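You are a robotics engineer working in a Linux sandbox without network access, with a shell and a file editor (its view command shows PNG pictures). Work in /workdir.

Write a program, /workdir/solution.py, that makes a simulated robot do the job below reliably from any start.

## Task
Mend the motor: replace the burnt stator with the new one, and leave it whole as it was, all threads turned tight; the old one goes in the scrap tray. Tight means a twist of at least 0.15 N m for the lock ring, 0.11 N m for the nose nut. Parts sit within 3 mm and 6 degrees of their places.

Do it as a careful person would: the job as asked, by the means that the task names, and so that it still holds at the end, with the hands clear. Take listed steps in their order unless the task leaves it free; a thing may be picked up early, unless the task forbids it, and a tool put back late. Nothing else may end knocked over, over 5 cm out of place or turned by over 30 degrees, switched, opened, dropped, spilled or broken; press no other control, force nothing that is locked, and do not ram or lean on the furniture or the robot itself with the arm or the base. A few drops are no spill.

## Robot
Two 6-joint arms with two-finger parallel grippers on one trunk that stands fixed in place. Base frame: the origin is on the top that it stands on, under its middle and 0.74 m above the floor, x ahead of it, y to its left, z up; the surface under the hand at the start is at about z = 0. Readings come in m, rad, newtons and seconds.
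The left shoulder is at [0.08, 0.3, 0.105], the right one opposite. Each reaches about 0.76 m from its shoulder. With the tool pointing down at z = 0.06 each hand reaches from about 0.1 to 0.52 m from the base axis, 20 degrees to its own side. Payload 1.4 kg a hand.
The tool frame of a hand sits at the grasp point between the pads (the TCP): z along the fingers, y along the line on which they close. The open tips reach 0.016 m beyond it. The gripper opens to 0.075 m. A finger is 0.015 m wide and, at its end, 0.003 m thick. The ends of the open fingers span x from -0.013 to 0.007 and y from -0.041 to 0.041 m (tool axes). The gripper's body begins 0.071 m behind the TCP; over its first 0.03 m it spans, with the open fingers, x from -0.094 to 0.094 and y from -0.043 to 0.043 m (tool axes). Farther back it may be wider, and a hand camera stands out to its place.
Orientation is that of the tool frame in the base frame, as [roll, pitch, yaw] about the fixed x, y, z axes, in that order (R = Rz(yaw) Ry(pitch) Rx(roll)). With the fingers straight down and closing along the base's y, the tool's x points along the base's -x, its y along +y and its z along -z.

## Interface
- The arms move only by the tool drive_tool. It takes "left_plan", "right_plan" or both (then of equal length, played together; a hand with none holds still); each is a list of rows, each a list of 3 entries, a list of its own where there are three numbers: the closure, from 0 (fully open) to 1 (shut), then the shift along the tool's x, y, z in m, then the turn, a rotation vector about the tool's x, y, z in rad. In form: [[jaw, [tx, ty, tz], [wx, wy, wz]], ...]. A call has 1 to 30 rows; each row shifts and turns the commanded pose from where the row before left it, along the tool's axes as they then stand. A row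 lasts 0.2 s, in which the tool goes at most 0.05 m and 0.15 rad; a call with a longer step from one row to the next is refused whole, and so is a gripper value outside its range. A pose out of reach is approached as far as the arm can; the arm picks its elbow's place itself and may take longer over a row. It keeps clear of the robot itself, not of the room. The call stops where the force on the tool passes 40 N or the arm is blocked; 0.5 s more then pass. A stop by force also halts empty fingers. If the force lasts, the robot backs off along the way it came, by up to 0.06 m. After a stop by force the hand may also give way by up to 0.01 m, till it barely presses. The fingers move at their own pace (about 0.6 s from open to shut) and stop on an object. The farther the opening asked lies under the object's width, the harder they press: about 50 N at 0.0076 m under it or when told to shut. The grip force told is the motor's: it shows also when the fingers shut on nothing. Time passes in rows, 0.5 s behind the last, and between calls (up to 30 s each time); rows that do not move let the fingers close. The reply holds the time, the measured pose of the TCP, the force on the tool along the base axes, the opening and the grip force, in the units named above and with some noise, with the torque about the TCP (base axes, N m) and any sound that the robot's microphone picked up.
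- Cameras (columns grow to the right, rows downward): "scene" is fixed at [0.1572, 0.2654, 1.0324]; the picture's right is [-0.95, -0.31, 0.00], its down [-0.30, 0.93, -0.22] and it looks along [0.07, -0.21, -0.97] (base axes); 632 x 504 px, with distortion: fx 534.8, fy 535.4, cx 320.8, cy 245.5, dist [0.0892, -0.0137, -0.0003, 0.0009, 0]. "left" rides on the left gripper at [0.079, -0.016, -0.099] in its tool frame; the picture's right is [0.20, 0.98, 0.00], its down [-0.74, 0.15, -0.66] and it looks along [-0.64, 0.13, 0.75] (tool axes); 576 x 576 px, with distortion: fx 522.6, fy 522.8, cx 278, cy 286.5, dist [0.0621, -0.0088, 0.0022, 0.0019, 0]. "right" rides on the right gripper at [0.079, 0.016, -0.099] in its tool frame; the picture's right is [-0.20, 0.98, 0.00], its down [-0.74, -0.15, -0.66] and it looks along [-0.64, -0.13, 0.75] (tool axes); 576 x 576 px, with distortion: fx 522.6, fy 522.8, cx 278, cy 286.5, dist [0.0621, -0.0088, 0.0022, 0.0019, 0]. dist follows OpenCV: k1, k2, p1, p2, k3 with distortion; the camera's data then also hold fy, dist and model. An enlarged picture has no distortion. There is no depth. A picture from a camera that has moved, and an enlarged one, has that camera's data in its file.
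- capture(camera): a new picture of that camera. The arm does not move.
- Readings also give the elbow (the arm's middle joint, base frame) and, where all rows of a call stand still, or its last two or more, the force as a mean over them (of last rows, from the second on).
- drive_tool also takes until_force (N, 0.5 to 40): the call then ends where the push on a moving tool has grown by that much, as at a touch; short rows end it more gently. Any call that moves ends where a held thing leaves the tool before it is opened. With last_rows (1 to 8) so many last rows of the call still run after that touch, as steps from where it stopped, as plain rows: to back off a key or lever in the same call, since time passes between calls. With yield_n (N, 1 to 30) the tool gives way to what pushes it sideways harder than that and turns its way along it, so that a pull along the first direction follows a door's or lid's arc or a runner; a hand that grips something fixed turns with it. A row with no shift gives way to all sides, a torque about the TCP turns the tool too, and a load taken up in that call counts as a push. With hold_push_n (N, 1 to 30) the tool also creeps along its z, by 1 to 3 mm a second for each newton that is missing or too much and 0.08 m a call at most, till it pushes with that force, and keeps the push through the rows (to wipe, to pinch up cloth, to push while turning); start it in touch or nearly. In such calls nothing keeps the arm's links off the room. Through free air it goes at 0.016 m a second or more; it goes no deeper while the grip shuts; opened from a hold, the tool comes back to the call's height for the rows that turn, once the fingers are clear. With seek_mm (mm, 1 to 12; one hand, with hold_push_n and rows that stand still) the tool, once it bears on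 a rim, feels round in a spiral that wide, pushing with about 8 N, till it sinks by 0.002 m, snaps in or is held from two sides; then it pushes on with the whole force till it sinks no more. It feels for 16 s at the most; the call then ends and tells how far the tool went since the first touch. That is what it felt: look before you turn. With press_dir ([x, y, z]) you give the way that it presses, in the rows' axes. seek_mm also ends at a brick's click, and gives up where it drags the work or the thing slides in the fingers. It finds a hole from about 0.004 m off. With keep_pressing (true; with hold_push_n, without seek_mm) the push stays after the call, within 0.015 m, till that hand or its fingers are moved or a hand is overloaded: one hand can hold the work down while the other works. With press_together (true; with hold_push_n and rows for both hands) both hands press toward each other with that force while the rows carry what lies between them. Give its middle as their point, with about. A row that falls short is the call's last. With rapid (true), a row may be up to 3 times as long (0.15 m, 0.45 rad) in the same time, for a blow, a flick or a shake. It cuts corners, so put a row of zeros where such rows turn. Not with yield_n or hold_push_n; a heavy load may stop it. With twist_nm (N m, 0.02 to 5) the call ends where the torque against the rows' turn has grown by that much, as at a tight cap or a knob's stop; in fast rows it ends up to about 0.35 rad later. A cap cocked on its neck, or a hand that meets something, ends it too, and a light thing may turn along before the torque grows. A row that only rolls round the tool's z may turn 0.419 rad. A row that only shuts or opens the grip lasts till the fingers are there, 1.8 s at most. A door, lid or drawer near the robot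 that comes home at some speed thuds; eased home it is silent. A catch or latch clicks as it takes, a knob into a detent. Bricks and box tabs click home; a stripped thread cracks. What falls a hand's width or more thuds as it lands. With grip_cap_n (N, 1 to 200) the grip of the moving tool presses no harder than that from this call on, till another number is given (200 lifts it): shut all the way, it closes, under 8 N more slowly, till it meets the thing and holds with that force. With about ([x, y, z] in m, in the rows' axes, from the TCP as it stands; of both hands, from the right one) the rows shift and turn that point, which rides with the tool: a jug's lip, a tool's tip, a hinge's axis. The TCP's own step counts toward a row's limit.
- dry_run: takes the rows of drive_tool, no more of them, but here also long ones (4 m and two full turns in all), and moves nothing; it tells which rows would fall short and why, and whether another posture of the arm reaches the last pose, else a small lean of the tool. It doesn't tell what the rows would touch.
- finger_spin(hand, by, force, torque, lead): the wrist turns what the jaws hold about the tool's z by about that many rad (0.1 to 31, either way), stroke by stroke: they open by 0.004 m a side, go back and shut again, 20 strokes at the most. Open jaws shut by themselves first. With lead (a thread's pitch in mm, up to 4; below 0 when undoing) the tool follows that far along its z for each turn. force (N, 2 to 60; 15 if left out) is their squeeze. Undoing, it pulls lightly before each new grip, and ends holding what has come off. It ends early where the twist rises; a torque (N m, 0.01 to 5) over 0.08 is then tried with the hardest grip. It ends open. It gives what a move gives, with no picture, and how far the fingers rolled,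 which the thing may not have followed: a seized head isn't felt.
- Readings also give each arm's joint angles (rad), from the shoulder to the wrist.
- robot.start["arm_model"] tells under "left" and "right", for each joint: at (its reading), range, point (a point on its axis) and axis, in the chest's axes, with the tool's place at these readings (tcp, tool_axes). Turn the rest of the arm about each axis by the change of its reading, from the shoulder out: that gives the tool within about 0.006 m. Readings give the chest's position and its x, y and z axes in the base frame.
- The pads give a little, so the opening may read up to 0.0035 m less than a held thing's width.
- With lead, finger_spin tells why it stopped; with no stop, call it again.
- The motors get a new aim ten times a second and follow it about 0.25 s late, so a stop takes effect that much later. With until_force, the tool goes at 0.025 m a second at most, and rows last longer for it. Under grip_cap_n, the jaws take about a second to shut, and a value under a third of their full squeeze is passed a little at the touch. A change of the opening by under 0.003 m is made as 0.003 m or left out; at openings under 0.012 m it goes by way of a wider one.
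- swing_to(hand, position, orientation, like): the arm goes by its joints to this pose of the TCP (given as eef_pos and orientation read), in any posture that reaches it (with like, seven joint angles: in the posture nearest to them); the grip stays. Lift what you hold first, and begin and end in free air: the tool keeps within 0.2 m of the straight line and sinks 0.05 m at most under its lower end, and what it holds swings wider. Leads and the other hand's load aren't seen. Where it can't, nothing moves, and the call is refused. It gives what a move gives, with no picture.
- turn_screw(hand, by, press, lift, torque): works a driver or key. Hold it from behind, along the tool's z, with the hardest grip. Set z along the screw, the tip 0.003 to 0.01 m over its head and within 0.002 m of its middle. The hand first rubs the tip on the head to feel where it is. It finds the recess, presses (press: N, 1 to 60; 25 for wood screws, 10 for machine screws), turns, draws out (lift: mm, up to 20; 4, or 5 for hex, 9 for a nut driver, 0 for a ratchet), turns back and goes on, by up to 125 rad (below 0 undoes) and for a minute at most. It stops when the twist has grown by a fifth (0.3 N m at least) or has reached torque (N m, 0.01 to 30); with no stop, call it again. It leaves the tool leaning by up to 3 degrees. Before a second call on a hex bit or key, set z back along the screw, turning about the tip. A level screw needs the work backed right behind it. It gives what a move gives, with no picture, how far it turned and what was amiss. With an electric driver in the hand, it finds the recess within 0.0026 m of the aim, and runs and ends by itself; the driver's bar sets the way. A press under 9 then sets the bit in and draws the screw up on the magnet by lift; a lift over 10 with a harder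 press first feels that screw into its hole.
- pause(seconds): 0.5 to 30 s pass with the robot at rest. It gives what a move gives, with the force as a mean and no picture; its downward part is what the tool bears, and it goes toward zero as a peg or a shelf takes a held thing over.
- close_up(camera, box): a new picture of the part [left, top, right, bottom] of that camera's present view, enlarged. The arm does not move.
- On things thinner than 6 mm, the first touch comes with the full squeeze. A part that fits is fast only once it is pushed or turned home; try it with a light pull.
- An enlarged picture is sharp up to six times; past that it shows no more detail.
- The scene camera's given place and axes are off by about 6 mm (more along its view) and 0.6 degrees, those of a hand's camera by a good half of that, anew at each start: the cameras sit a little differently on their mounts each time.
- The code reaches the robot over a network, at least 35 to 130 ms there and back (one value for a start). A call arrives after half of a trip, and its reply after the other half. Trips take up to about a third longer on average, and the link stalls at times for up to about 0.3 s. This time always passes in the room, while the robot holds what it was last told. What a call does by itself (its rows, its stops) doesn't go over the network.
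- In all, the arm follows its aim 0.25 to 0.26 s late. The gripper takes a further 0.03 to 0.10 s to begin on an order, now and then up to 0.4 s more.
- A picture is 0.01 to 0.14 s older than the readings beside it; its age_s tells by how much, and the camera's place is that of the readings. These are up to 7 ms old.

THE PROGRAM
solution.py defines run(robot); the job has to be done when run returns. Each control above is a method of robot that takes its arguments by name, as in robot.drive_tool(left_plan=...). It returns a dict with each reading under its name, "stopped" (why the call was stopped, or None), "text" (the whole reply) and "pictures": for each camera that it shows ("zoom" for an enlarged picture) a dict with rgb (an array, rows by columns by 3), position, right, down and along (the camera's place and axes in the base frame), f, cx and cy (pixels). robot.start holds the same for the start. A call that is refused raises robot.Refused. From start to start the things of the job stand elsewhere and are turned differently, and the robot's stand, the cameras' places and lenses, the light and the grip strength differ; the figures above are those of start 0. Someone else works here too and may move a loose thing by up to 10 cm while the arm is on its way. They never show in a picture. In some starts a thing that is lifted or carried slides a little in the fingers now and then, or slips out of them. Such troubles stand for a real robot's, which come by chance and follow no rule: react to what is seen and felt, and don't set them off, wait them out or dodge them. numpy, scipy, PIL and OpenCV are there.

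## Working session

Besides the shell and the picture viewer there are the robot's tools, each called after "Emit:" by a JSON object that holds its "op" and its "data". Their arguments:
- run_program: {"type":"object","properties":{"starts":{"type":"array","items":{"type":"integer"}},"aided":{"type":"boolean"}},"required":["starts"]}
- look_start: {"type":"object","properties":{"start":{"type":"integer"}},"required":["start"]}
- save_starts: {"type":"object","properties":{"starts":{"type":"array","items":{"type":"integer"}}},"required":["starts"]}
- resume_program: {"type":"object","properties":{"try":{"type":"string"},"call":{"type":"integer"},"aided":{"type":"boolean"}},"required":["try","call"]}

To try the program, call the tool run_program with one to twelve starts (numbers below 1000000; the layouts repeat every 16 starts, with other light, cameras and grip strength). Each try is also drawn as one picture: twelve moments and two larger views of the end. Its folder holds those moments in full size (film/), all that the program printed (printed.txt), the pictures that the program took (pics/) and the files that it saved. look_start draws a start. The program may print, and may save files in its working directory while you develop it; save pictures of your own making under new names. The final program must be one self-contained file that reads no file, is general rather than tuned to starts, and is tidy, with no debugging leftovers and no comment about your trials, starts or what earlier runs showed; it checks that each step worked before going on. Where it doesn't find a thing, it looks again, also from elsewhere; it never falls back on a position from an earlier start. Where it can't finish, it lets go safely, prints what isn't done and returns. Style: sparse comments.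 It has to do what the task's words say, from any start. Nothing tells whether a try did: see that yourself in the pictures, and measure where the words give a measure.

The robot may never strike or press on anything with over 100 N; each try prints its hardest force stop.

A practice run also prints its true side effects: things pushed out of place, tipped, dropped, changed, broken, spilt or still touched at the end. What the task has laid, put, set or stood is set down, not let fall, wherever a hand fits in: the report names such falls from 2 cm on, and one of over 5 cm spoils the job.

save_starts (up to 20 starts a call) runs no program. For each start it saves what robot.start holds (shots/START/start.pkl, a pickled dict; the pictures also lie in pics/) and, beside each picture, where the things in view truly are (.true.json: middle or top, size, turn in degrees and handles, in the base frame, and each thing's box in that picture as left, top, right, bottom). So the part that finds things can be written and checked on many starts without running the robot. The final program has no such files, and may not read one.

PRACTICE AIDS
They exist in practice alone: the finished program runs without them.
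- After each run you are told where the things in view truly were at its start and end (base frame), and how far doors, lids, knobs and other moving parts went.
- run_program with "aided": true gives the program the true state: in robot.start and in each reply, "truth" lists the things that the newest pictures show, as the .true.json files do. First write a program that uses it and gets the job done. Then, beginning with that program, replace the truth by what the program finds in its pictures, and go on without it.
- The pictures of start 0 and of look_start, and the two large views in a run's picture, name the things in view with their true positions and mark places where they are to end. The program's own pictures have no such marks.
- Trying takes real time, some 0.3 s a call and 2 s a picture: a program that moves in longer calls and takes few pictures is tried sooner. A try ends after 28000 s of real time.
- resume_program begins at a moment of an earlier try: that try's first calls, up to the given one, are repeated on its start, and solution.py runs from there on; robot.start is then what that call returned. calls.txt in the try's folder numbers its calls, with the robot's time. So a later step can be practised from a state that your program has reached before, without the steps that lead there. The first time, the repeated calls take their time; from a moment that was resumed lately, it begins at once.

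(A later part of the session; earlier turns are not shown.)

```bash
cd /workdir && cat src/25_parts.py
```

```text
# ---------------------------------------------------------------- the loose parts

def circle(count):
    return np.c_[heading(np.linspace(0, 2 * np.pi, count, endpoint=False)).T, np.zeros(count)]


def lathe(section):
    return np.vstack([circle(20) * r + UP * z for r, z in section])


class Kind:
    """A part that is round about its z axis. Its section is given in mm, from the foot of the bore outward."""
    turns = ragged = 0
    two_way, fill = False, 0.28

    def __init__(self, name, colour, section, corners, seat, mouth=88, tips=2.5):
        self.name, self.colour, self.section = name, colour, np.array(section, float) * MM
        self.radius, self.height = self.section.max(0)
        self.vivid = colour in (is_red, is_blue, is_brass, is_copper)
        # Heights of its foot when it is home and when its bore meets the shaft, and of the fingertips over its foot there.
        self.seat, self.mouth, self.tips = seat * MM, mouth * MM, tips * MM
        self.patch = Patch(colour, 0.6 * self.height, (0, 0), self.radius, 0.4 * self.height, 0.15)
        self.hull, self.bulk = lathe(self.section), lathe(self.section * [1.15, 1.1])
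        self.rims = np.vstack([(circle(int(np.clip(4 * r, 24, 60))) * r + UP * z) * MM for r, z in corners])
        self.walls = np.array([np.r_[a + (b - a) * share, b - a] for a, b in zip(self.section, self.section[1:]) if b[1] > a[1]
                               for share in np.arange(0.5, np.ceil(norm(b - a) / (1.5 * MM))) / np.ceil(norm(b - a) / (1.5 * MM))])
        self.solid = np.zeros((400, 400), np.uint8)
        cv2.fillPoly(self.solid, [np.round(self.section * 1e4).astype(np.int32) + 1], 1)
        self.solid = cv2.erode(self.solid, np.ones((3, 3), np.uint8))

    def contour(self, eye):
        """Points and tangents of the edges that show from eye, all in the part's frame."""
        r, z, dr, dz = self.walls.T
        cosine = (dz * r + dr * (eye[2] - z)) / (dz * norm(eye[:2]) + 1e-12)
        r, z, dr, dz, cosine = np.c_[self.walls, cosine][abs(cosine) < 1].T[:, :, None]
        points, tangents = [self.rims], [np.cross(UP, self.rims)]
        for side in (-1, 1):
            angle = bearing(eye) + side * np.arccos(cosine)
            out = X * np.cos(angle) + Y * np.sin(angle)
            points.append(out * r + UP * z)
            tangents.append(np.cross(out * dz - UP * dr, eye - points[-1]))
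        points, tangents = np.vstack(points), np.vstack(tangents)
        sight = (eye - points) / norm(eye - points, 1)[:, None]
        way = points + sight * np.geomspace(0.5 * MM, 0.06, 40)[:, None, None]
        r, z = (np.clip(v * 1e4 + 1.5, 0, 399).astype(int) for v in (norm(way[..., :2], 2), way[..., 2]))
        shows = ~self.solid[z, r].any(0)
        return points[shows], tangents[shows] / norm(tangents[shows], 1)[:, None]


def middle(kind, pose):
    return apply(pose, UP * kind.height / 2)


def spine(kind, pose):
    """The middle of a part; for the propeller, points all along its blades."""
    return apply(pose, UP * kind.height / 2 + X * (np.linspace(-0.115, 0.115, 17)[:, None] if kind is PROPELLER else [[0]]))


def upside_down(kind, pose):
    return pose @ frame(UP * kind.height, DOWN)


def lowest(kind, pose):
    rise = min(abs(pose[2, 2]), 1.0)
    return pose[2, 3] + (kind.section @ [-np.sqrt(1 - rise ** 2), pose[2, 2]]).min()


def covered(view, hull, pose):
    """The pixels that a convex thing takes up."""
    points = apply(pose, hull)
    local = apply(inverse(view.pose), points)
    corners = view.project(points[norm(local[:, :2], 1) < 1.4 * local[:, 2]]).astype(np.int32)
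    mask = np.zeros(view.hidden.shape, np.uint8)
    return (cv2.fillConvexPoly(mask, cv2.convexHull(corners), 1) if len(corners) else mask) > 0


def colour_shares(view, kind, pose):
    """How much of the part's colour shows inside its outline, and how much just round it."""
    outside = ~covered(view, kind.hull, pose)
    away = ndimage.distance_transform_edt(outside) * norm(pose[:3, 3] - view.pose[:3, 3]) / view.f[0]
    inside, around = (view.rgb[zone & ~view.hidden] for zone in (~outside, (away > 1.5 * MM) & (away < 4.5 * MM)))
    return kind.colour(inside).sum() / (len(inside) + 1), (kind.colour(around) & ~is_mat(around)).sum() / (len(around) + 1)


def merit(view, kind, match, pose):
    """A match of edges, weighed with the colours."""
    inside, around = colour_shares(view, kind, pose)
    return match + kind.ragged - around * (kind is not PROPELLER) - 3 * max(kind.fill - inside, 0)


def collar(name, colour, bore, radius, height, chamfer=0.8, **fit):
    half = np.array([(bore, chamfer), (bore + chamfer, 0), (radius - 0.33, 0), (radius, 0.33)])
    section = np.vstack([half, half[::-1] * [1, -1] + [0, height]])
    kind = Kind(name, colour, section, section, **fit)
    kind.two_way = True
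    return kind


def stator(name, colour):
    half = np.array([(7.75, 1), (8.75, 0), (11.75, 0), (11.75, 2.2), (20.6, 2.2)])
    section = np.vstack([half, half[::-1] * [1, -1] + [0, 14]])
    kind = Kind(name, colour, section, np.delete(section, [3, 6], 0), seat=22, mouth=46)
    kind.two_way, kind.ragged = True, 0.17
    return kind


DOME = [(11.57 * r, 24.8 - 10.75 * r ** 2.8) for r in np.linspace(1, 0, 24)]
CAN = [(4.25, 32.5), (5.25, 31.5), (22.85, 31.5), (22.85, 1), (23.85, 0), (27, 0), (27, 31.3), (27, 35.7), (26.65, 36), (5.25, 36), (4.25, 35)]
BORE = [(0, 12), (4.25, 12), (4.25, 0.9), (5.15, 0), (11.8, 0)]
NUT = Kind('nose nut', is_grey, BORE + [(11.8, 14)] + DOME, BORE[2:] + DOME[:1], seat=78, tips=4)
WASHER = collar('propeller washer', is_blue, 4.25, 12.45, 8, seat=70, tips=3)
PROPELLER = collar('propeller', is_grey, 4.25, 11.95, 10, seat=60)
BELL = Kind('rotor bell', is_steel, CAN, CAN, seat=23, mouth=56.5, tips=10)
SPACER = collar('brass spacer', is_brass, 4.25, 8, 8.9, seat=46, tips=1.5)
RING = collar('lock ring', is_red, 7.8, 13.97, 9, chamfer=1, seat=36, mouth=46)
OLD, NEW = stator('burnt stator', is_dark), stator('new stator', is_copper)
BASE = collar('base', is_dark, 7, 25.5, 22, seat=0)
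PLUG = collar('plug', is_grey, 1, 15, 18, seat=0)
WIRES = collar('wires', is_dark, 1, 12, 17, seat=0)
PROPELLER.patch = Patch(is_grey, 5 * MM, (0.11, 0), 9 * MM, 5 * MM)
BLADES = (0.113, 0), 14 * MM
PROPELLER.bulk = np.mgrid[-120:120:25j, -22:22:2j, -2:14:2j].reshape(3, -1).T * MM
BELL.ragged, BELL.fill = 0.05, 0.75
NUT.turns, NUT.twist = 6, 0.11
RING.turns, RING.twist = 3, 0.15
PITCH = 1.25 * MM
SHAFT_TIP, SLEEVE_TOP = 88 * MM, 46 * MM
TRAY = Patch(is_red, 18 * MM, (0.056, 0.036), 8 * MM, 4 * MM, 0.5)

FINGER = np.array([[(6.5, 3.5, 16.5), (7, 5, 0), (8, 30, -62)], [(-4.5, 3.5, 16.5), (-18, 5, 0), (-75, 30, -62)]]) * MM


def hand_mask(view, seat, width):
    """The pixels of a hand camera's picture that the gripper covers."""
    mask = np.zeros(view.size[::-1], np.uint8)
    pieces = [np.array([(x, y, z) for x in (-0.07, 0.012) for y in (-0.05, 0.05) for z in (-0.062, -0.08)])]
    for corners in (FINGER[:, :2].reshape(-1, 3), FINGER[:, 1:].reshape(-1, 3)):
        piece = np.vstack([corners, corners * [1, 0, 1] - Y * 0.3 * MM]) + Y * width / 2
        pieces += [piece, piece * [1, -1, 1]]
    for piece in pieces:
        cv2.fillConvexPoly(mask, cv2.convexHull(view.project(piece, seat).astype(np.int32)), 1)
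    return mask > 0


def finger_points(width):
    finger = np.vstack([np.linspace(a, b, 8) for edge in FINGER for a, b in zip(edge, edge[1:])]) + Y * width / 2
    return np.vstack([finger, finger * [1, -1, 1]])


def hand_points(width):
    """Points on the outside of the gripper, in the tool frame."""
    heel = np.mgrid[-97:-61:4j, 0:30:3j, -54:-53].reshape(3, -1).T * MM + Y * width / 2
    body = np.mgrid[-94:72:12j, -45:45:7j, -71:-70].reshape(3, -1).T * MM
    rail = np.mgrid[-94:98:13j, -80:80:11j, -101:-162:-60].reshape(3, -1).T * MM
    return np.vstack([finger_points(width), heel, heel * [1, -1, 1], body, rail])


def lattice(u, v, reach, step=MM):
    """Shifts in the plane of u and v."""
    grid = np.mgrid[-reach:reach + step / 2:step, -reach:reach + step / 2:step].reshape(2, -1).T
    return grid[norm(grid, 1) <= reach * 1.1] @ np.array([u, v])


def best_shifts(scored, shifts, count):
    """The best few of the poses, which come with a score for each shift, shifted to their best."""
    rough = [(scores.max(), shifted(pose, shifts[scores.argmax()])) for pose, scores in scored]
    return [pose for _, pose in sorted(rough, key=first, reverse=True)[:count]]


def resting(kind, R, eye, spot, floor):
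    """The pose of a part that is turned by R, rests at this height and has its middle in line with eye and spot."""
    pose = frame(R=R) @ frame(UP * -kind.height / 2)
    return shifted(pose, eye + (spot - eye) * (floor - lowest(kind, pose) - eye[2]) / (spot - eye)[2])


class Edges:
    """Colour edges of a view, for matching the parts' contours."""
    BINS, FAINT = 12, 0.035

    def __init__(self, view):
        self.view = view
        self.tone = cv2.GaussianBlur(np.log(view.rgb + 25), (0, 0), 0.7)
        gx, gy = (cv2.Sobel(self.tone, cv2.CV_32F, *order) / 8 for order in ((1, 0), (0, 1)))
        xx, yy, xy = (gx * gx).sum(2), (gy * gy).sum(2), (gx * gy).sum(2)
        strength = np.clip(np.sqrt(xx + yy) / self.FAINT - 0.3, 0, 1) * ~view.hidden
        angle = np.arctan2(2 * xy, xx - yy) / 2
        maps = (strength * (abs(wrap(angle - i * np.pi / self.BINS, np.pi)) < 0.27) for i in range(self.BINS))
        self.maps = np.array([cv2.blur(cv2.dilate(np.float32(m), np.ones((3, 3))), (3, 3)) for m in maps])

    def contour(self, kind, pose):
        points, tangents = kind.contour(apply(inverse(pose), self.view.pose[:3, 3]))
        world, tangents = apply(pose, points), tangents @ pose[:3, :3].T
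        at, across = normals_in_picture(self.view, world, tangents, tangents)
        return points, at, across

    def scores(self, kind, pose, shifts):
        """The share of the contour that lies on edges, for each shift."""
        view = self.view
        points, _, across = (v[::2] for v in self.contour(kind, pose))
        pixels = view.project(apply(pose, points) + shifts[:, None])
        x, y = np.clip(np.round(pixels), 0, view.size - 1).astype(int).transpose(2, 0, 1)
        shows = view.inside(pixels) & ~view.hidden[y, x]
        bins = np.round(bearing(across.T) / np.pi * self.BINS).astype(int) % self.BINS
        return (self.maps[bins, y, x] * shows).sum(1) / np.maximum(shows.sum(1), 0.7 * len(points))

    def refine(self, kind, pose, spread, axes):
        """Fit the contour to the edges; spread bounds shift and turn along the axes. Gives match and pose."""
        view, d = self.view, np.zeros(6)

        def placed(d):
            return nudged(pose, np.r_[axes @ (d * spread)[:3], axes @ (d * spread)[3:]])

        for reach in (4, 3, 2, 1.5, 1.5):
            points, at, across = self.contour(kind, placed(d))
            steps = np.arange(-int(2 * reach) - 2, int(2 * reach) + 2.1) / 2
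            line = at[:, None] + across[:, None] * steps[:, None]
            shows = view.sample(line[:, [0, len(steps) // 2, -1]], view.hidden).sum(1) == 0
            points, at, across, line = points[shows], at[shows], across[shows], line[shows]
            if len(points) < 20:
                return 0.0, pose
            tone = view.sample(line, self.tone)
            slope = norm(tone[:, 2:] - tone[:, :-2], 2)
            left, peak, right = slope[:, :-2], slope[:, 1:-1], slope[:, 2:]
            worth = np.minimum(peak / self.FAINT, 3) * (peak >= left) * (peak > right)
            pick = np.arange(len(points)), (worth * np.exp(-(steps[2:-2] / reach) ** 2)).argmax(1)
            bend = np.minimum(left + right - 2 * peak, -1e-9)[pick]
            found = at + across * (steps[2:-2][pick[1]] + np.clip((left - right)[pick] / bend / 4, -0.5, 0.5))[:, None]
            sure = np.clip(worth[pick] - 0.3, 0, 1)

            def misses(d):
                return ((view.project(apply(placed(d), points)) - found) * across).sum(1)

            for _ in range(2):
                miss, J = misses(d), jacobian(misses, d, 1e-3)
                weight = sure / (1 + (miss / (0.4 * reach)) ** 2) / 1.5 ** 2
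                d = d - np.linalg.solve((J.T * weight) @ J + np.eye(6), (J.T * weight) @ miss + d)
        close = abs(misses(d)) < 1
        return (sure * close).sum() / max(len(points), 0.6 * len(shows)), placed(d)

    def fit(self, kind, poses, shifts, spread, axes=np.eye(3)):
        """The match and the pose of the part, near one of the poses."""
        rough = best_shifts(((pose, self.scores(kind, pose, shifts)) for pose in poses), shifts, 3)
        return max((self.refine(kind, pose, np.array(spread), axes) for pose in rough), key=first)

    def sharpen(self, kind, pose, spread, axes=np.eye(3), depth=4, tilts=(0,)):
        """The match and the pose of a part whose place in this enlarged picture is nearly known."""
        ray = middle(kind, pose) - self.view.pose[:3, 3]
        shifts = lattice(*self.view.pose[:3, :2].T, 1.2 * MM, 0.15 * MM)
        return max((self.fit(kind, [nudged(pose, np.r_[step, axes[:, 1] * tilt]) for tilt in tilts], shifts, spread, axes)
                    for step in np.arange(-depth, depth + 1)[:, None] * ray / norm(ray) * 1.5 * MM), key=first)

    def lying(self, kind, spot, floors):
        """The merit and the pose of a part that shows at spot and rests, any way up, at one of these heights."""
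        poses = [resting(kind, spot[:3, :3], self.view.pose[:3, 3], spot[:3, 3], floor) for floor in floors]
        spread = [3 * MM] * 3 + [0.01] * 3
        shifts = lattice(X, Y, 25 * MM if kind is BELL else 10 * MM)
        if kind is PROPELLER:
            shifts = (shifts + spot[:3, 0] * np.arange(-45, 46, 15)[:, None, None] * MM).reshape(-1, 3)
        match, pose = self.fit(kind, poses, shifts, spread)
        if kind is BELL:
            # Its outline is the same either way up, but only the open cup fits the edges of an open cup.
            cup = self.fit(kind, [upside_down(kind, pose)], lattice(X, Y, 3 * MM), spread)
            match, pose = cup if cup[0] + 0.2 > match else (match, pose)
        worth = merit(self.view, kind, match, pose)
        if worth > 0.75 or kind is PROPELLER:
            return worth, pose
        tilts = (0.3, 0.6, 1.0) * int(floors[-1] > 5 * MM) + (np.pi / 2,)
        (tilted,), fallen = tumbled([self], kind, spot, floors[1:], tilts, 0.2, 6 * MM + kind.height / 5)
        return (tilted, fallen) if tilted > worth + 0.08 else (worth, pose)


def tumbled(edges, kind, spot, floors, tilts, step, reach):
    """Merits in all the views, best first, and the pose of a part that the first shows at spot with one of the tilts."""
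    eye, near = edges[0].view.pose[:3, 3], lattice(X, Y, reach)
    rises = (spot[:3, 3] - eye) / (spot[2, 3] - eye[2]) * floors[:, None]
    shifts, found = (near + rises[:, None]).reshape(-1, 3), []
    for tilt in tilts:
        yaws = np.linspace(0, 2 * np.pi, int(2 * np.pi * np.sin(tilt) / step) + 1, endpoint=False)
        poses = (resting(kind, turn(np.r_[heading(yaw), 0] * tilt) @ spot[:3, :3], eye, spot[:3, 3], 0) for yaw in yaws)
        scored = ((pose, sum(e.scores(kind, pose, shifts).reshape(len(floors), -1).max(1) for e in edges)) for pose in poses)
        for rough in best_shifts(scored, rises, 4 if tilt == np.pi / 2 else 2):
            fits = [e.fit(kind, [rough], near, [3 * MM] * 3 + [0.07 if 0 < tilt < np.pi else 0.01] * 3) for e in edges]
            merits = [merit(e.view, kind, *fit) for e, fit in zip(edges, fits)]
            # A part rests on an end or on its side more often than askew.
            found.append((np.mean(merits) - 0.1 * min(abs(np.sin(2 * tilt)), 0.5), sorted(merits)[::-1], fits[np.argmax(merits)][1]))
    return max(found, key=first)[1:]
```

```bash
cd /workdir && cat src/20_plate.py src/30_hand.py
```

```text
# ---------------------------------------------------------------- the motor's plate

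PLATE = np.array([75, 50, 7]) * MM
PLATE_PATCH = Patch(navy_or_mat, 4 * MM, PLATE[:2], least=1.0)
BEVEL = 1.5 * MM
SCREWS = np.array([[x, y, 8.1] for x in (-64, 64) for y in (-39, 39)]) * MM


def plate_outline(eye):
    """Points of the plate's silhouette as seen from eye, with their tangents and outward directions."""
    rows = []
    for axis, count in ((0, 33), (1, 49)):
        tangent = np.eye(3)[1 - axis]
        for out in np.eye(3)[axis] * [[1], [-1]]:
            half = PLATE[axis] - BEVEL
            edge = out * half + UP * (BEVEL if eye @ out > half else PLATE[2] - BEVEL)
            normal = np.cross(tangent, edge - eye)
            normal *= np.sign(normal @ out) / norm(normal)
            for s in np.linspace(-1, 1, count) * (PLATE[1 - axis] - 6 * MM):
                rows.append((edge + normal * BEVEL + tangent * s, tangent, normal))
    return np.array(rows).transpose(1, 0, 2)


def plate_near(view, guess):
    """The pose near guess at which the plate's outline best parts navy from mat."""
    grid = cells(0.16) + guess[:3, 3] + UP * 4 * MM
    contrast = laid_flat([view], navy_or_mat, grid)[0]
    turns, scores = [turn(UP * yaw) @ guess[:3, :3] for yaw in np.arange(-1.57, 1.57, 0.03)], []
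    for R in turns:
        out = beyond(cells(0.1) @ R, PLATE[:2])
        inner, outer = (out < 0) & (out > -5 * MM), (out > 0) & (out < 5 * MM)
        scores.append(cv2.filter2D(contrast, -1, np.float32(inner / inner.sum() - outer / outer.sum()))[50:-50, 50:-50])
    best, row, column = np.unravel_index(np.argmax(scores), np.shape(scores))
    return frame(grid[row + 50, column + 50] * [1, 1, 0], turns[best])


def plate_edges(view, camera, reach):
    """Navy-to-mat crossings within reach pixels of the expected outline: model points, pixels, normals."""
    eye = camera[:3, 3]
    points, tangents, outward = plate_outline(eye)
    sight = points + (eye - points) * np.linspace(0, 0.12 / eye[2], 13)[:, None, None]
    free = norm(sight[..., :2], 2).min(0) > 22 * MM
    points, tangents, outward = points[free], tangents[free], outward[free]
    at, across = normals_in_picture(view, points, tangents, outward, camera)
    steps = np.arange(-reach - 5, reach + 5.01, 0.5)
    rgb = view.sample(at[:, None] + across[:, None] * steps[:, None])
    navy, mat, level = is_navy(rgb), is_mat(rgb), rgb[..., 1] - rgb[..., 2]
    hits = []
    for i in range(len(points)):
        rising = np.flatnonzero((level[i, 9:-11] < 0) & (level[i, 10:-10] >= 0)) + 9
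        rising = [j for j in rising if navy[i, j - 9:j - 4].mean() > 0.7 and mat[i, j + 6:j + 11].mean() > 0.7]
        if rising:
            j = min(rising, key=lambda j: abs(steps[j]))
            low, high = level[i, j - 8:j - 4].mean(), level[i, j + 5:j + 9].mean()
            s = steps[j + 5] - 0.25 - 0.5 * np.sum((level[i, j - 4:j + 5] - low) / (high - low))
            if np.isfinite(s):
                hits.append(np.r_[points[i], at[i] + across[i] * s, across[i]])
    return np.array(hits).reshape(-1, 7)


def plate_screws(view, camera, reach):
    """Bright screw heads on navy near their expected places: model points and pixels."""
    hits = []
    for screw, at in zip(SCREWS, view.project(SCREWS, camera)):
        radius = 4 * MM * view.f[0] / norm(screw - camera[:3, 3])
        half = int(radius + reach + 4)
        if not view.inside(at, half + 1):
            continue
        x, y = at.astype(int) - half
        patch = view.rgb[y:y + 2 * half, x:x + 2 * half]
        red = patch[..., 0] - np.percentile(patch[..., 0], 30)
        labels, count = ndimage.label(ndimage.binary_fill_holes(red > 0.4 * red.max()))
        for blob in (labels == i + 1 for i in range(count)):
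            around = ndimage.binary_dilation(blob, iterations=4) & ~ndimage.binary_dilation(blob, iterations=2)
            whole = blob[1:-1, 1:-1].sum() == blob.sum()
            if whole and 0.4 < blob.sum() / (np.pi * radius ** 2) < 1.3 and is_navy(patch[around]).mean() > 0.95:
                weight = np.clip(red / (0.6 * red[blob].mean()), 0, 1) * ndimage.binary_dilation(blob)
                weight[ndimage.binary_erosion(blob)] = 1
                hits.append(np.r_[screw, np.array(ndimage.center_of_mass(weight))[::-1] + [x, y]])
                break
    return np.array(hits).reshape(-1, 5)


def fit_plate(view, camera, covariance, start, reaches):
    """Refine the camera's pose over the plate. Gives the nudge and its covariance, or None."""
    whiten = np.linalg.inv(np.linalg.cholesky(covariance))
    d = start
    for reach in reaches:
        edges, screws = (find(view, nudged(camera, d), reach) for find in (plate_edges, plate_screws))
        if len(edges) < 12:
            return None

        def misses(d):
            pose = nudged(camera, d)
            return np.r_[((view.project(edges[:, :3], pose) - edges[:, 3:5]) * edges[:, 5:]).sum(1),
                         2 * (view.project(screws[:, :3], pose) - screws[:, 3:]).ravel()]

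        for scale in (reach / 2, reach / 4, reach / 8, reach / 8):
            miss, J = misses(d), jacobian(misses, d)
            weight = 1 / (1 + (miss / scale) ** 2) / 0.6 ** 2
            information = (J.T * weight) @ J + whiten.T @ whiten
            d = d - np.linalg.solve(information, (J.T * weight) @ miss + whiten.T @ whiten @ d)
    good = abs(misses(d)) < 0.7
    sides = (abs(edges[good[:len(edges)], :2]) > PLATE[:2] - 3 * MM).sum(0) + 2 * good[len(edges):].sum()
    if good.mean() < 0.75 or reaches[0] > 12 and sides.min() < 8:
        return None
    return d, np.linalg.inv(information)


# ---------------------------------------------------------------- the fingers in the hand's camera

def tip_marks(width):
    return np.array([[5 * MM, -width / 2 - 1.8 * MM, 15.5 * MM], [5 * MM, width / 2 + 1.55 * MM, 15.5 * MM]])


def tip_in_window(view, centre):
    """Middle of the last 150 square pixels of a finger against bare mat, or None."""
    x, y = centre.astype(int) - [35, 40]
    patch = view.rgb[y:y + 80, x:x + 70]
    green = patch[..., 1] - patch[..., 0]
    mat, finger = np.median(green[:8]), np.percentile(green[-10:], 10)
    if mat - finger < 10:
        return None
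    cover = np.clip((mat - green) / (mat - finger), 0, 1)
    labels, count = ndimage.label(cover > 0.5)
    shape = labels == np.bincount(labels[-1], minlength=count + 1)[1:].argmax() + 1
    rest = ~ndimage.binary_dilation(shape, iterations=3)
    if shape[0].any() or not 600 < shape.sum() < 2600 or is_mat(patch[rest]).mean() < 0.98:
        return None
    cover *= ndimage.binary_dilation(shape, iterations=2)
    cover[ndimage.binary_erosion(shape, iterations=2)] = 1
    rows = cover.sum(1)
    share = np.clip((150 - np.cumsum(rows) + rows) / np.maximum(rows, 1e-6), 0, 1)
    row, column = ndimage.center_of_mass(cover * share[:, None])
    return np.array([x + column, y + row]) if abs(column - 35) < 18 else None


def find_tip(view, near):
    tips = (tip_in_window(view, near + d) for d in sorted(lattice((1, 0), (0, 1), 40, 20), key=norm))
    return next((tip for tip in tips if tip is not None), None)


def agreed(points):
    """The mean of the largest group of pixels that agree, or None if no two do."""
    points = np.array([point for point in points if point is not None]).reshape(-1, 2)
    near = norm(points[:, None] - points, 2) < 0.8
    return points[near[near.sum(1).argmax()]].mean(0) if near.sum() > len(points) else None


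# ---------------------------------------------------------------- the left hand

OPEN = 75 * MM
TIP = 16 * MM
CRUISE = 0.135
CREEP = 1.1 * MM


def tool_pose(reply):
    return frame(reply['left_eef_pos'], Rotation.from_euler('xyz', reply['left_orientation']).as_matrix())


def grip_pose(xy, z, yaw, lean):
    """Tool pose with the fingertips' lowest corner at height z and the upright through xy between the pads."""
    x = MM + 7 * MM * np.clip(lean, -0.45, 0.45)
    corner = 6 * MM if lean > 0 else -4 * MM
    T = hand_down((0, 0), 0, yaw, lean)
    return shifted(T, np.r_[xy, z + (corner - x) * np.sin(lean)] - apply(T, [x, 0, TIP]))


def backed(T, rise):
    """T drawn back along the fingers until it is higher by rise."""
    return shifted(T, T[:3, 2] * rise / T[2, 2])


class Hand:
    """Drives the left hand in true coordinates.

    A Kalman filter learns from the pictures how the true pose differs from the readings: joint offsets, sag,
    the camera's seat, and a local rest that fades as the hand travels. It holds the motor's place too.
    """
    OFFSET, SAG, SEAT, MOTOR = slice(0, 6), slice(6, 9), slice(9, 15), slice(15, 18)
    LOCAL, SHIFT = slice(18, 24), slice(24, 27)
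    SPREAD = np.r_[[0.035] * 5, 0.05, [0.03] * 3, [3 * MM] * 3, [0.006] * 3, 0.03, 0.03, 0.1,
                   [0.8 * MM] * 3, [0.002] * 3, [6 * MM] * 3]
    PLAY = 0.002
    LAG = np.array([2 * MM] * 3 + [0.012] * 3)

    def __init__(self, robot):
        self.robot = robot
        self.chain = Chain(robot.start)
        self.state = np.zeros(len(self.SPREAD))
        # Joint offsets mostly turn the tool: in the middle of the workspace their shift is trimmed away.
        middle, points, axes = self.chain.forward(self.chain.solve(hand_down((0.3, 0.2), 0.08, -0.4)))
        mix = np.eye(len(self.SPREAD))
        mix[self.SHIFT, self.OFFSET] = -np.cross(axes, middle[:3, 3] - points).T
        self.cov = mix @ np.diag(self.SPREAD ** 2) @ mix.T
        self.gain = None
        self.read = self.aim = tool_pose(robot.start)
        self.swivel = robot.start['left_joint angles'][0]
        self.mount = inverse(self.read) @ View(robot.start['pictures']['left']).given
        self.jaw = 0.0
        self.held = self.hold = None
        self.dropped = False
        self.take(robot.start)

    def take(self, reply):
        before, self.read = self.read, tool_pose(reply)
        self.q = np.array(reply['left_joint angles'])[Chain.JOINTS]
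        self.swivel = np.clip(self.swivel, self.q[0] - self.PLAY, self.q[0] + self.PLAY)
        self.width, self.twist = reply['left_grip_width'], reply['left_torque'][2]
        moved = gap(self.read, before)
        keep = np.ones(len(self.state))
        keep[self.LOCAL] = np.exp(-(norm(moved[:3]) + 0.1 * norm(moved[3:])) / 0.15)
        self.state *= keep
        self.cov = self.cov * np.outer(keep, keep) + np.diag((1 - keep ** 2) * self.SPREAD ** 2)
        return reply

    def corrected(self, read, q, state, play=0.0):
        ideal, points, _ = self.chain.forward(q)
        dq = state[self.OFFSET].copy()
        dq[0] += play
        dq[1:4] += state[self.SAG] * (norm(points[4, :2] - points[1:4, :2], 1) - [0.3, 0.25, 0.04])
        bent = self.chain.forward(q + dq)[0] @ inverse(ideal) @ read
        return nudged(shifted(bent, state[self.SHIFT]), state[self.LOCAL])

    @property
    def pose(self):
        return self.corrected(self.read, self.q, self.state, self.swivel - self.q[0])

    @property
    def motor(self):
        x, y, yaw = self.state[self.MOTOR]
        return flat((x, y), yaw)

    def seat(self, state):
        """The camera's pose in the tool frame."""
        return nudged(self.mount, state[self.SEAT])

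    def as_read(self, T):
        """The reading at which the tool truly stands at T."""
        read = T
        for _ in range(2):
            q = self.chain.solve(read)
            if q is None:
                break
            read = read @ inverse(self.corrected(read, q, self.state)) @ T
        return read

    def margin(self, T):
        return self.chain.margin(self.as_read(T))

    def azimuth(self, xy):
        return bearing(xy[:2] - self.chain.base)

    # -- seeing

    def camera(self, view, state):
        return self.corrected(view.given @ inverse(self.mount), view.q, state, view.play) @ self.seat(state)

    def look(self, box=None):
        reply = self.robot.close_up(camera='left', box=box) if box else self.robot.capture(camera='left')
        view = View(reply['pictures']['zoom' if box else 'left'], self.gain)
        self.gain = view.gain
        view.q, view.play = self.q, self.swivel - self.q[0]
        view.pose = self.camera(view, self.state)
        view.hidden = hand_mask(view, self.seat(self.state), self.width)
        return view

    def zoom(self, view, kind, pose):
        """An enlarged picture of a part that shows in this view."""
        centre = middle(kind, pose)
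        half = np.clip((np.hypot(kind.radius, kind.height / 2) + 3 * MM) * view.f[0] / norm(centre - view.pose[:3, 3]), 60, 250)
        at = np.clip(view.project(centre), half, view.size - half)
        return self.look(np.r_[at - half, at + half].astype(int).tolist())

    def learn_seat(self, views):
        """Update the filter from where the open fingertips show."""
        marks, view = tip_marks(self.width), views[0]
        tips = [agreed(find_tip(view, at) for view in views) for at in view.project(marks, self.mount)]
        if any(tip is None for tip in tips):
            return False

        def misses(state):
            return (view.project(marks, self.seat(state)) - tips).ravel()

        state = self.state
        for _ in range(3):
            H = jacobian(misses, state)
            gain = self.cov @ H.T @ np.linalg.inv(H @ self.cov @ H.T + 0.4 ** 2 * np.eye(4))
            state = self.state - gain @ (misses(state) + H @ (self.state - state))
        if abs(misses(state)).max() > 1.5 or norm(state[self.SEAT][:3]) > 14 * MM:
            return False
        self.state, self.cov = state, self.cov - gain @ H @ self.cov
        return True

    def learn_plate(self, view, rough=False):
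        """Update the filter from the motor's plate in this picture."""
        def over_plate(state):
            x, y, yaw = state[self.MOTOR]
            return inverse(flat((x, y), yaw)) @ self.camera(view, state)

        camera = over_plate(self.state)
        H = jacobian(lambda state: gap(over_plate(state), camera), self.state)
        prior = H @ self.cov @ H.T + np.diag([0.15 * MM] * 3 + [0.0005] * 3) ** 2
        fit = None if rough else fit_plate(view, camera, prior, np.zeros(6), (12, 6, 4))
        if not fit:
            start = gap(inverse(plate_near(view, self.motor)) @ self.camera(view, self.state), camera)
            fit = fit_plate(view, camera, prior, start, (24, 12, 6, 4))
        if not fit or fit[0] @ np.linalg.solve(prior, fit[0]) > 80:
            return False
        gain = self.cov @ H.T @ np.linalg.inv(prior)
        seen, state = nudged(camera, fit[0]), self.state + gain @ fit[0]
        self.state = state + gain @ (gap(seen, over_plate(state)) - (fit[0] - H @ gain @ fit[0]))
        self.cov = self.cov - gain @ (prior - fit[1]) @ gain.T
        view.pose = self.camera(view, self.state)
        return True

    # -- moving

    def rows(self, poses):
        steps = (inverse(a) @ b for a, b in zip(poses, poses[1:]))
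        return [[self.jaw, step[:3, 3].round(7).tolist(), rotvec(step[:3, :3]).round(7).tolist()] for step in steps]

    def drive(self, aims, step=0.035, swing=0.148, rest=0, **options):
        """Take the commanded pose through the aims, given as readings. True if the twist asked for ended it."""
        poses = [self.aim]
        for aim in aims:
            start, d = poses[-1], gap(aim, poses[-1])
            count = int(np.ceil(max(norm(d[:3]) / step, norm(d[3:]) / swing, 1e-3)))
            poses += [nudged(start, d * (i + 1) / count) for i in range(count)]
        poses += poses[-1:] * rest
        for index in range(0, len(poses) - 1, 30):
            part = poses[index:index + 31]
            reply = self.take(self.robot.drive_tool(left_plan=self.rows(part), **options))
            stop, short = reply['stopped'], any('out of reach' in key for key in reply)
            self.aim = self.read if stop or short else part[-1]
            if self.held and not self.grips(self.held):
                self.held, self.dropped = None, True
                raise Mishap('the part slipped out of the fingers')
            if stop and 'twist_nm' in options and 'torque' in stop:
                return True
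            if stop:
                raise Mishap(stop)
            if norm(gap(self.aim, part[-1])[:3]) > 8 * MM:
                raise Short('out of reach')
        return False

    def eased(self, T):
        """The reading for T, tipped outward if the wrist cannot bend that far."""
        read = self.as_read(T)
        across = np.cross(np.r_[heading(self.azimuth(T[:3, 3])), 0], UP)
        tipped = (nudged(read, np.r_[0, 0, 0, across * angle]) for angle in np.arange(0, 0.7, 0.04))
        return next((pose for pose in tipped if self.chain.margin(pose) > 0.04), read)

    def move(self, *targets, **options):
        """Go through free air along true poses; a few on the way that the arm cannot reach are left out."""
        aims = [self.eased(T) for T in targets]
        for left in range(8, -1, -1):
            try:
                self.drive(aims, **options)
                break
            except Short:
                aims = aims[np.argmin([norm(gap(aim, self.read) * [1, 1, 1, 0.1, 0.1, 0.1]) for aim in aims]) + 1:]
                if not aims or not left:
                    raise
        self.aim = nudged(self.read, np.clip(gap(self.aim, self.read), -self.LAG, self.LAG))

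    def shift(self, d, **options):
        """Shift the commanded pose, and tell how far the tool has risen."""
        before = self.pose[2, 3]
        self.drive([shifted(self.aim, d)], **options)
        return self.pose[2, 3] - before

    def bear_down(self, depth):
        """Command the tool this far below where it is; the soft arm makes a light push of that."""
        self.shift(UP * ((self.read - self.aim)[2, 3] - depth), step=0.006)

    def feel_round(self, *radii):
        rounds = [shifted(self.aim, d * radius) for radius in radii for d in circle(10)[np.r_[:10, 0]]]
        self.drive(rounds + [self.aim], step=0.003)

    def come_down(self, target, heights):
        """Descend on a true pose in stages; each takes out the error that the joints' friction has left."""
        for height in heights:
            error = gap(shifted(target, UP * height), self.pose)
            self.drive([nudged(self.aim, error * [1, 1, 1, 0.7, 0.7, 0.7])], step=0.008)

    def stance(self, T):
        """Position, roll against the arm's bearing, and the two tilts of a pose."""
        tilt = np.cross(-UP, T[:3, 2])
        tilt *= np.arcsin(norm(tilt)) / max(norm(tilt), 1e-9)
        yaw = hand_yaw(turn(-tilt) @ T[:3, :3])
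        return np.r_[T[:3, 3], wrap(yaw - self.azimuth(T[:3, 3])), (turn(UP * -yaw) @ tilt)[:2]]

    def route(self, goal):
        """Poses that lead up, across and down to goal. The hand turns only well away from the robot's own posts."""
        base = self.chain.base

        def outward(s, az, most=1.0):
            return np.r_[base + np.clip(norm(s[:2] - base), 0.19, most) * heading(az), s[2:]]

        def cleared(s):
            az = self.azimuth(s)
            if az < -1.5:
                return outward(s, -1.1, 0.2)
            return outward(s, max(az, -1.1) if norm(s[:2] - base) < 0.34 else az)

        ends = [self.stance(T) for T in (self.pose, goal)]
        high = [np.r_[s[:2], max(s[2], CRUISE), s[3:]] for s in ends]
        free = [cleared(s) for s in high]
        close = norm((ends[1] - ends[0])[:2]) < 0.025 and norm((ends[1] - ends[0])[3:]) < 0.1
        keys = ends if close else [ends[0], high[0], free[0], free[1], high[1], ends[1]]
        poses = []
        for a, b in zip(keys, keys[1:]):
            count = int(np.ceil(max(norm((b - a)[:3]) / 0.033, norm((b - a)[3:]) / 0.135) - 0.03))
            for s in np.linspace(a, b, count + 1)[1:]:
                s = outward(s, self.azimuth(s)) if a is free[0] else s
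                poses.append(frame(s[:3], turn(UP * (s[3] + self.azimuth(s))) @ turn([s[4], s[5], 0]) @ DOWN))
        return poses[:-1] + [goal]

    def travel(self, goal):
        self.move(*self.route(goal))

    def can_reach(self, goal, rise):
        """Whether the arm can come down on goal from this height, with some room to correct it there."""
        route = self.route(backed(goal, rise))
        route = route[::-(len(route) // 24 + 1)][::-1] + [shifted(goal, d * 4 * MM) for d in (X, Y, -X, -Y)]
        reply = self.robot.dry_run(left_plan=self.rows([self.aim] + [self.eased(T) for T in route]))
        short = [int(row) for key in reply if 'fall short' in key for row in re.findall(r'\d+', reply[key].split('(')[0])]
        # The first rows only lead away from where the hand is now.
        return all(row <= min(6, len(route) - 8) for row in short)

    # -- gripping

    def grips(self, kind):
        return -3.5 * MM < self.width - 2 * kind.radius < 1.5 * MM

    def open(self, width):
        self.held, self.jaw = None, float(np.clip(1 - width / OPEN, 0, 1))
        self.drive([self.aim])

    def shut(self, kind, pose, force):
        """Close on a part that stands at pose."""
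        self.shift(UP * CREEP)
        self.jaw = 1.0
        self.drive([self.aim], grip_cap_n=force)
        if not self.grips(kind):
            raise Mishap('the fingers missed the ' + kind.name)
        hold = inverse(self.pose) @ pose
        squared = np.cross(hold[:3, 2], hold[:3, 2] * [1, 0, 1])
        self.held, self.hold, self.dropped = kind, nudged(hold, np.r_[0, -hold[1, 3], 0, squared]), False

    @property
    def lean(self):
        """The lean at which the held part stands upright."""
        return np.arctan2(-self.hold[0, 2], -self.hold[2, 2])

    @property
    def foot(self):
        return (self.pose @ self.hold)[2, 3]

    def carry_pose(self, xy, z, yaw):
        """Tool pose at which the held part stands upright with its foot at xy and z."""
        T = hand_down((0, 0), 0, yaw, self.lean)
        return shifted(T, np.r_[xy, z] - apply(T, self.hold[:3, 3]))
```

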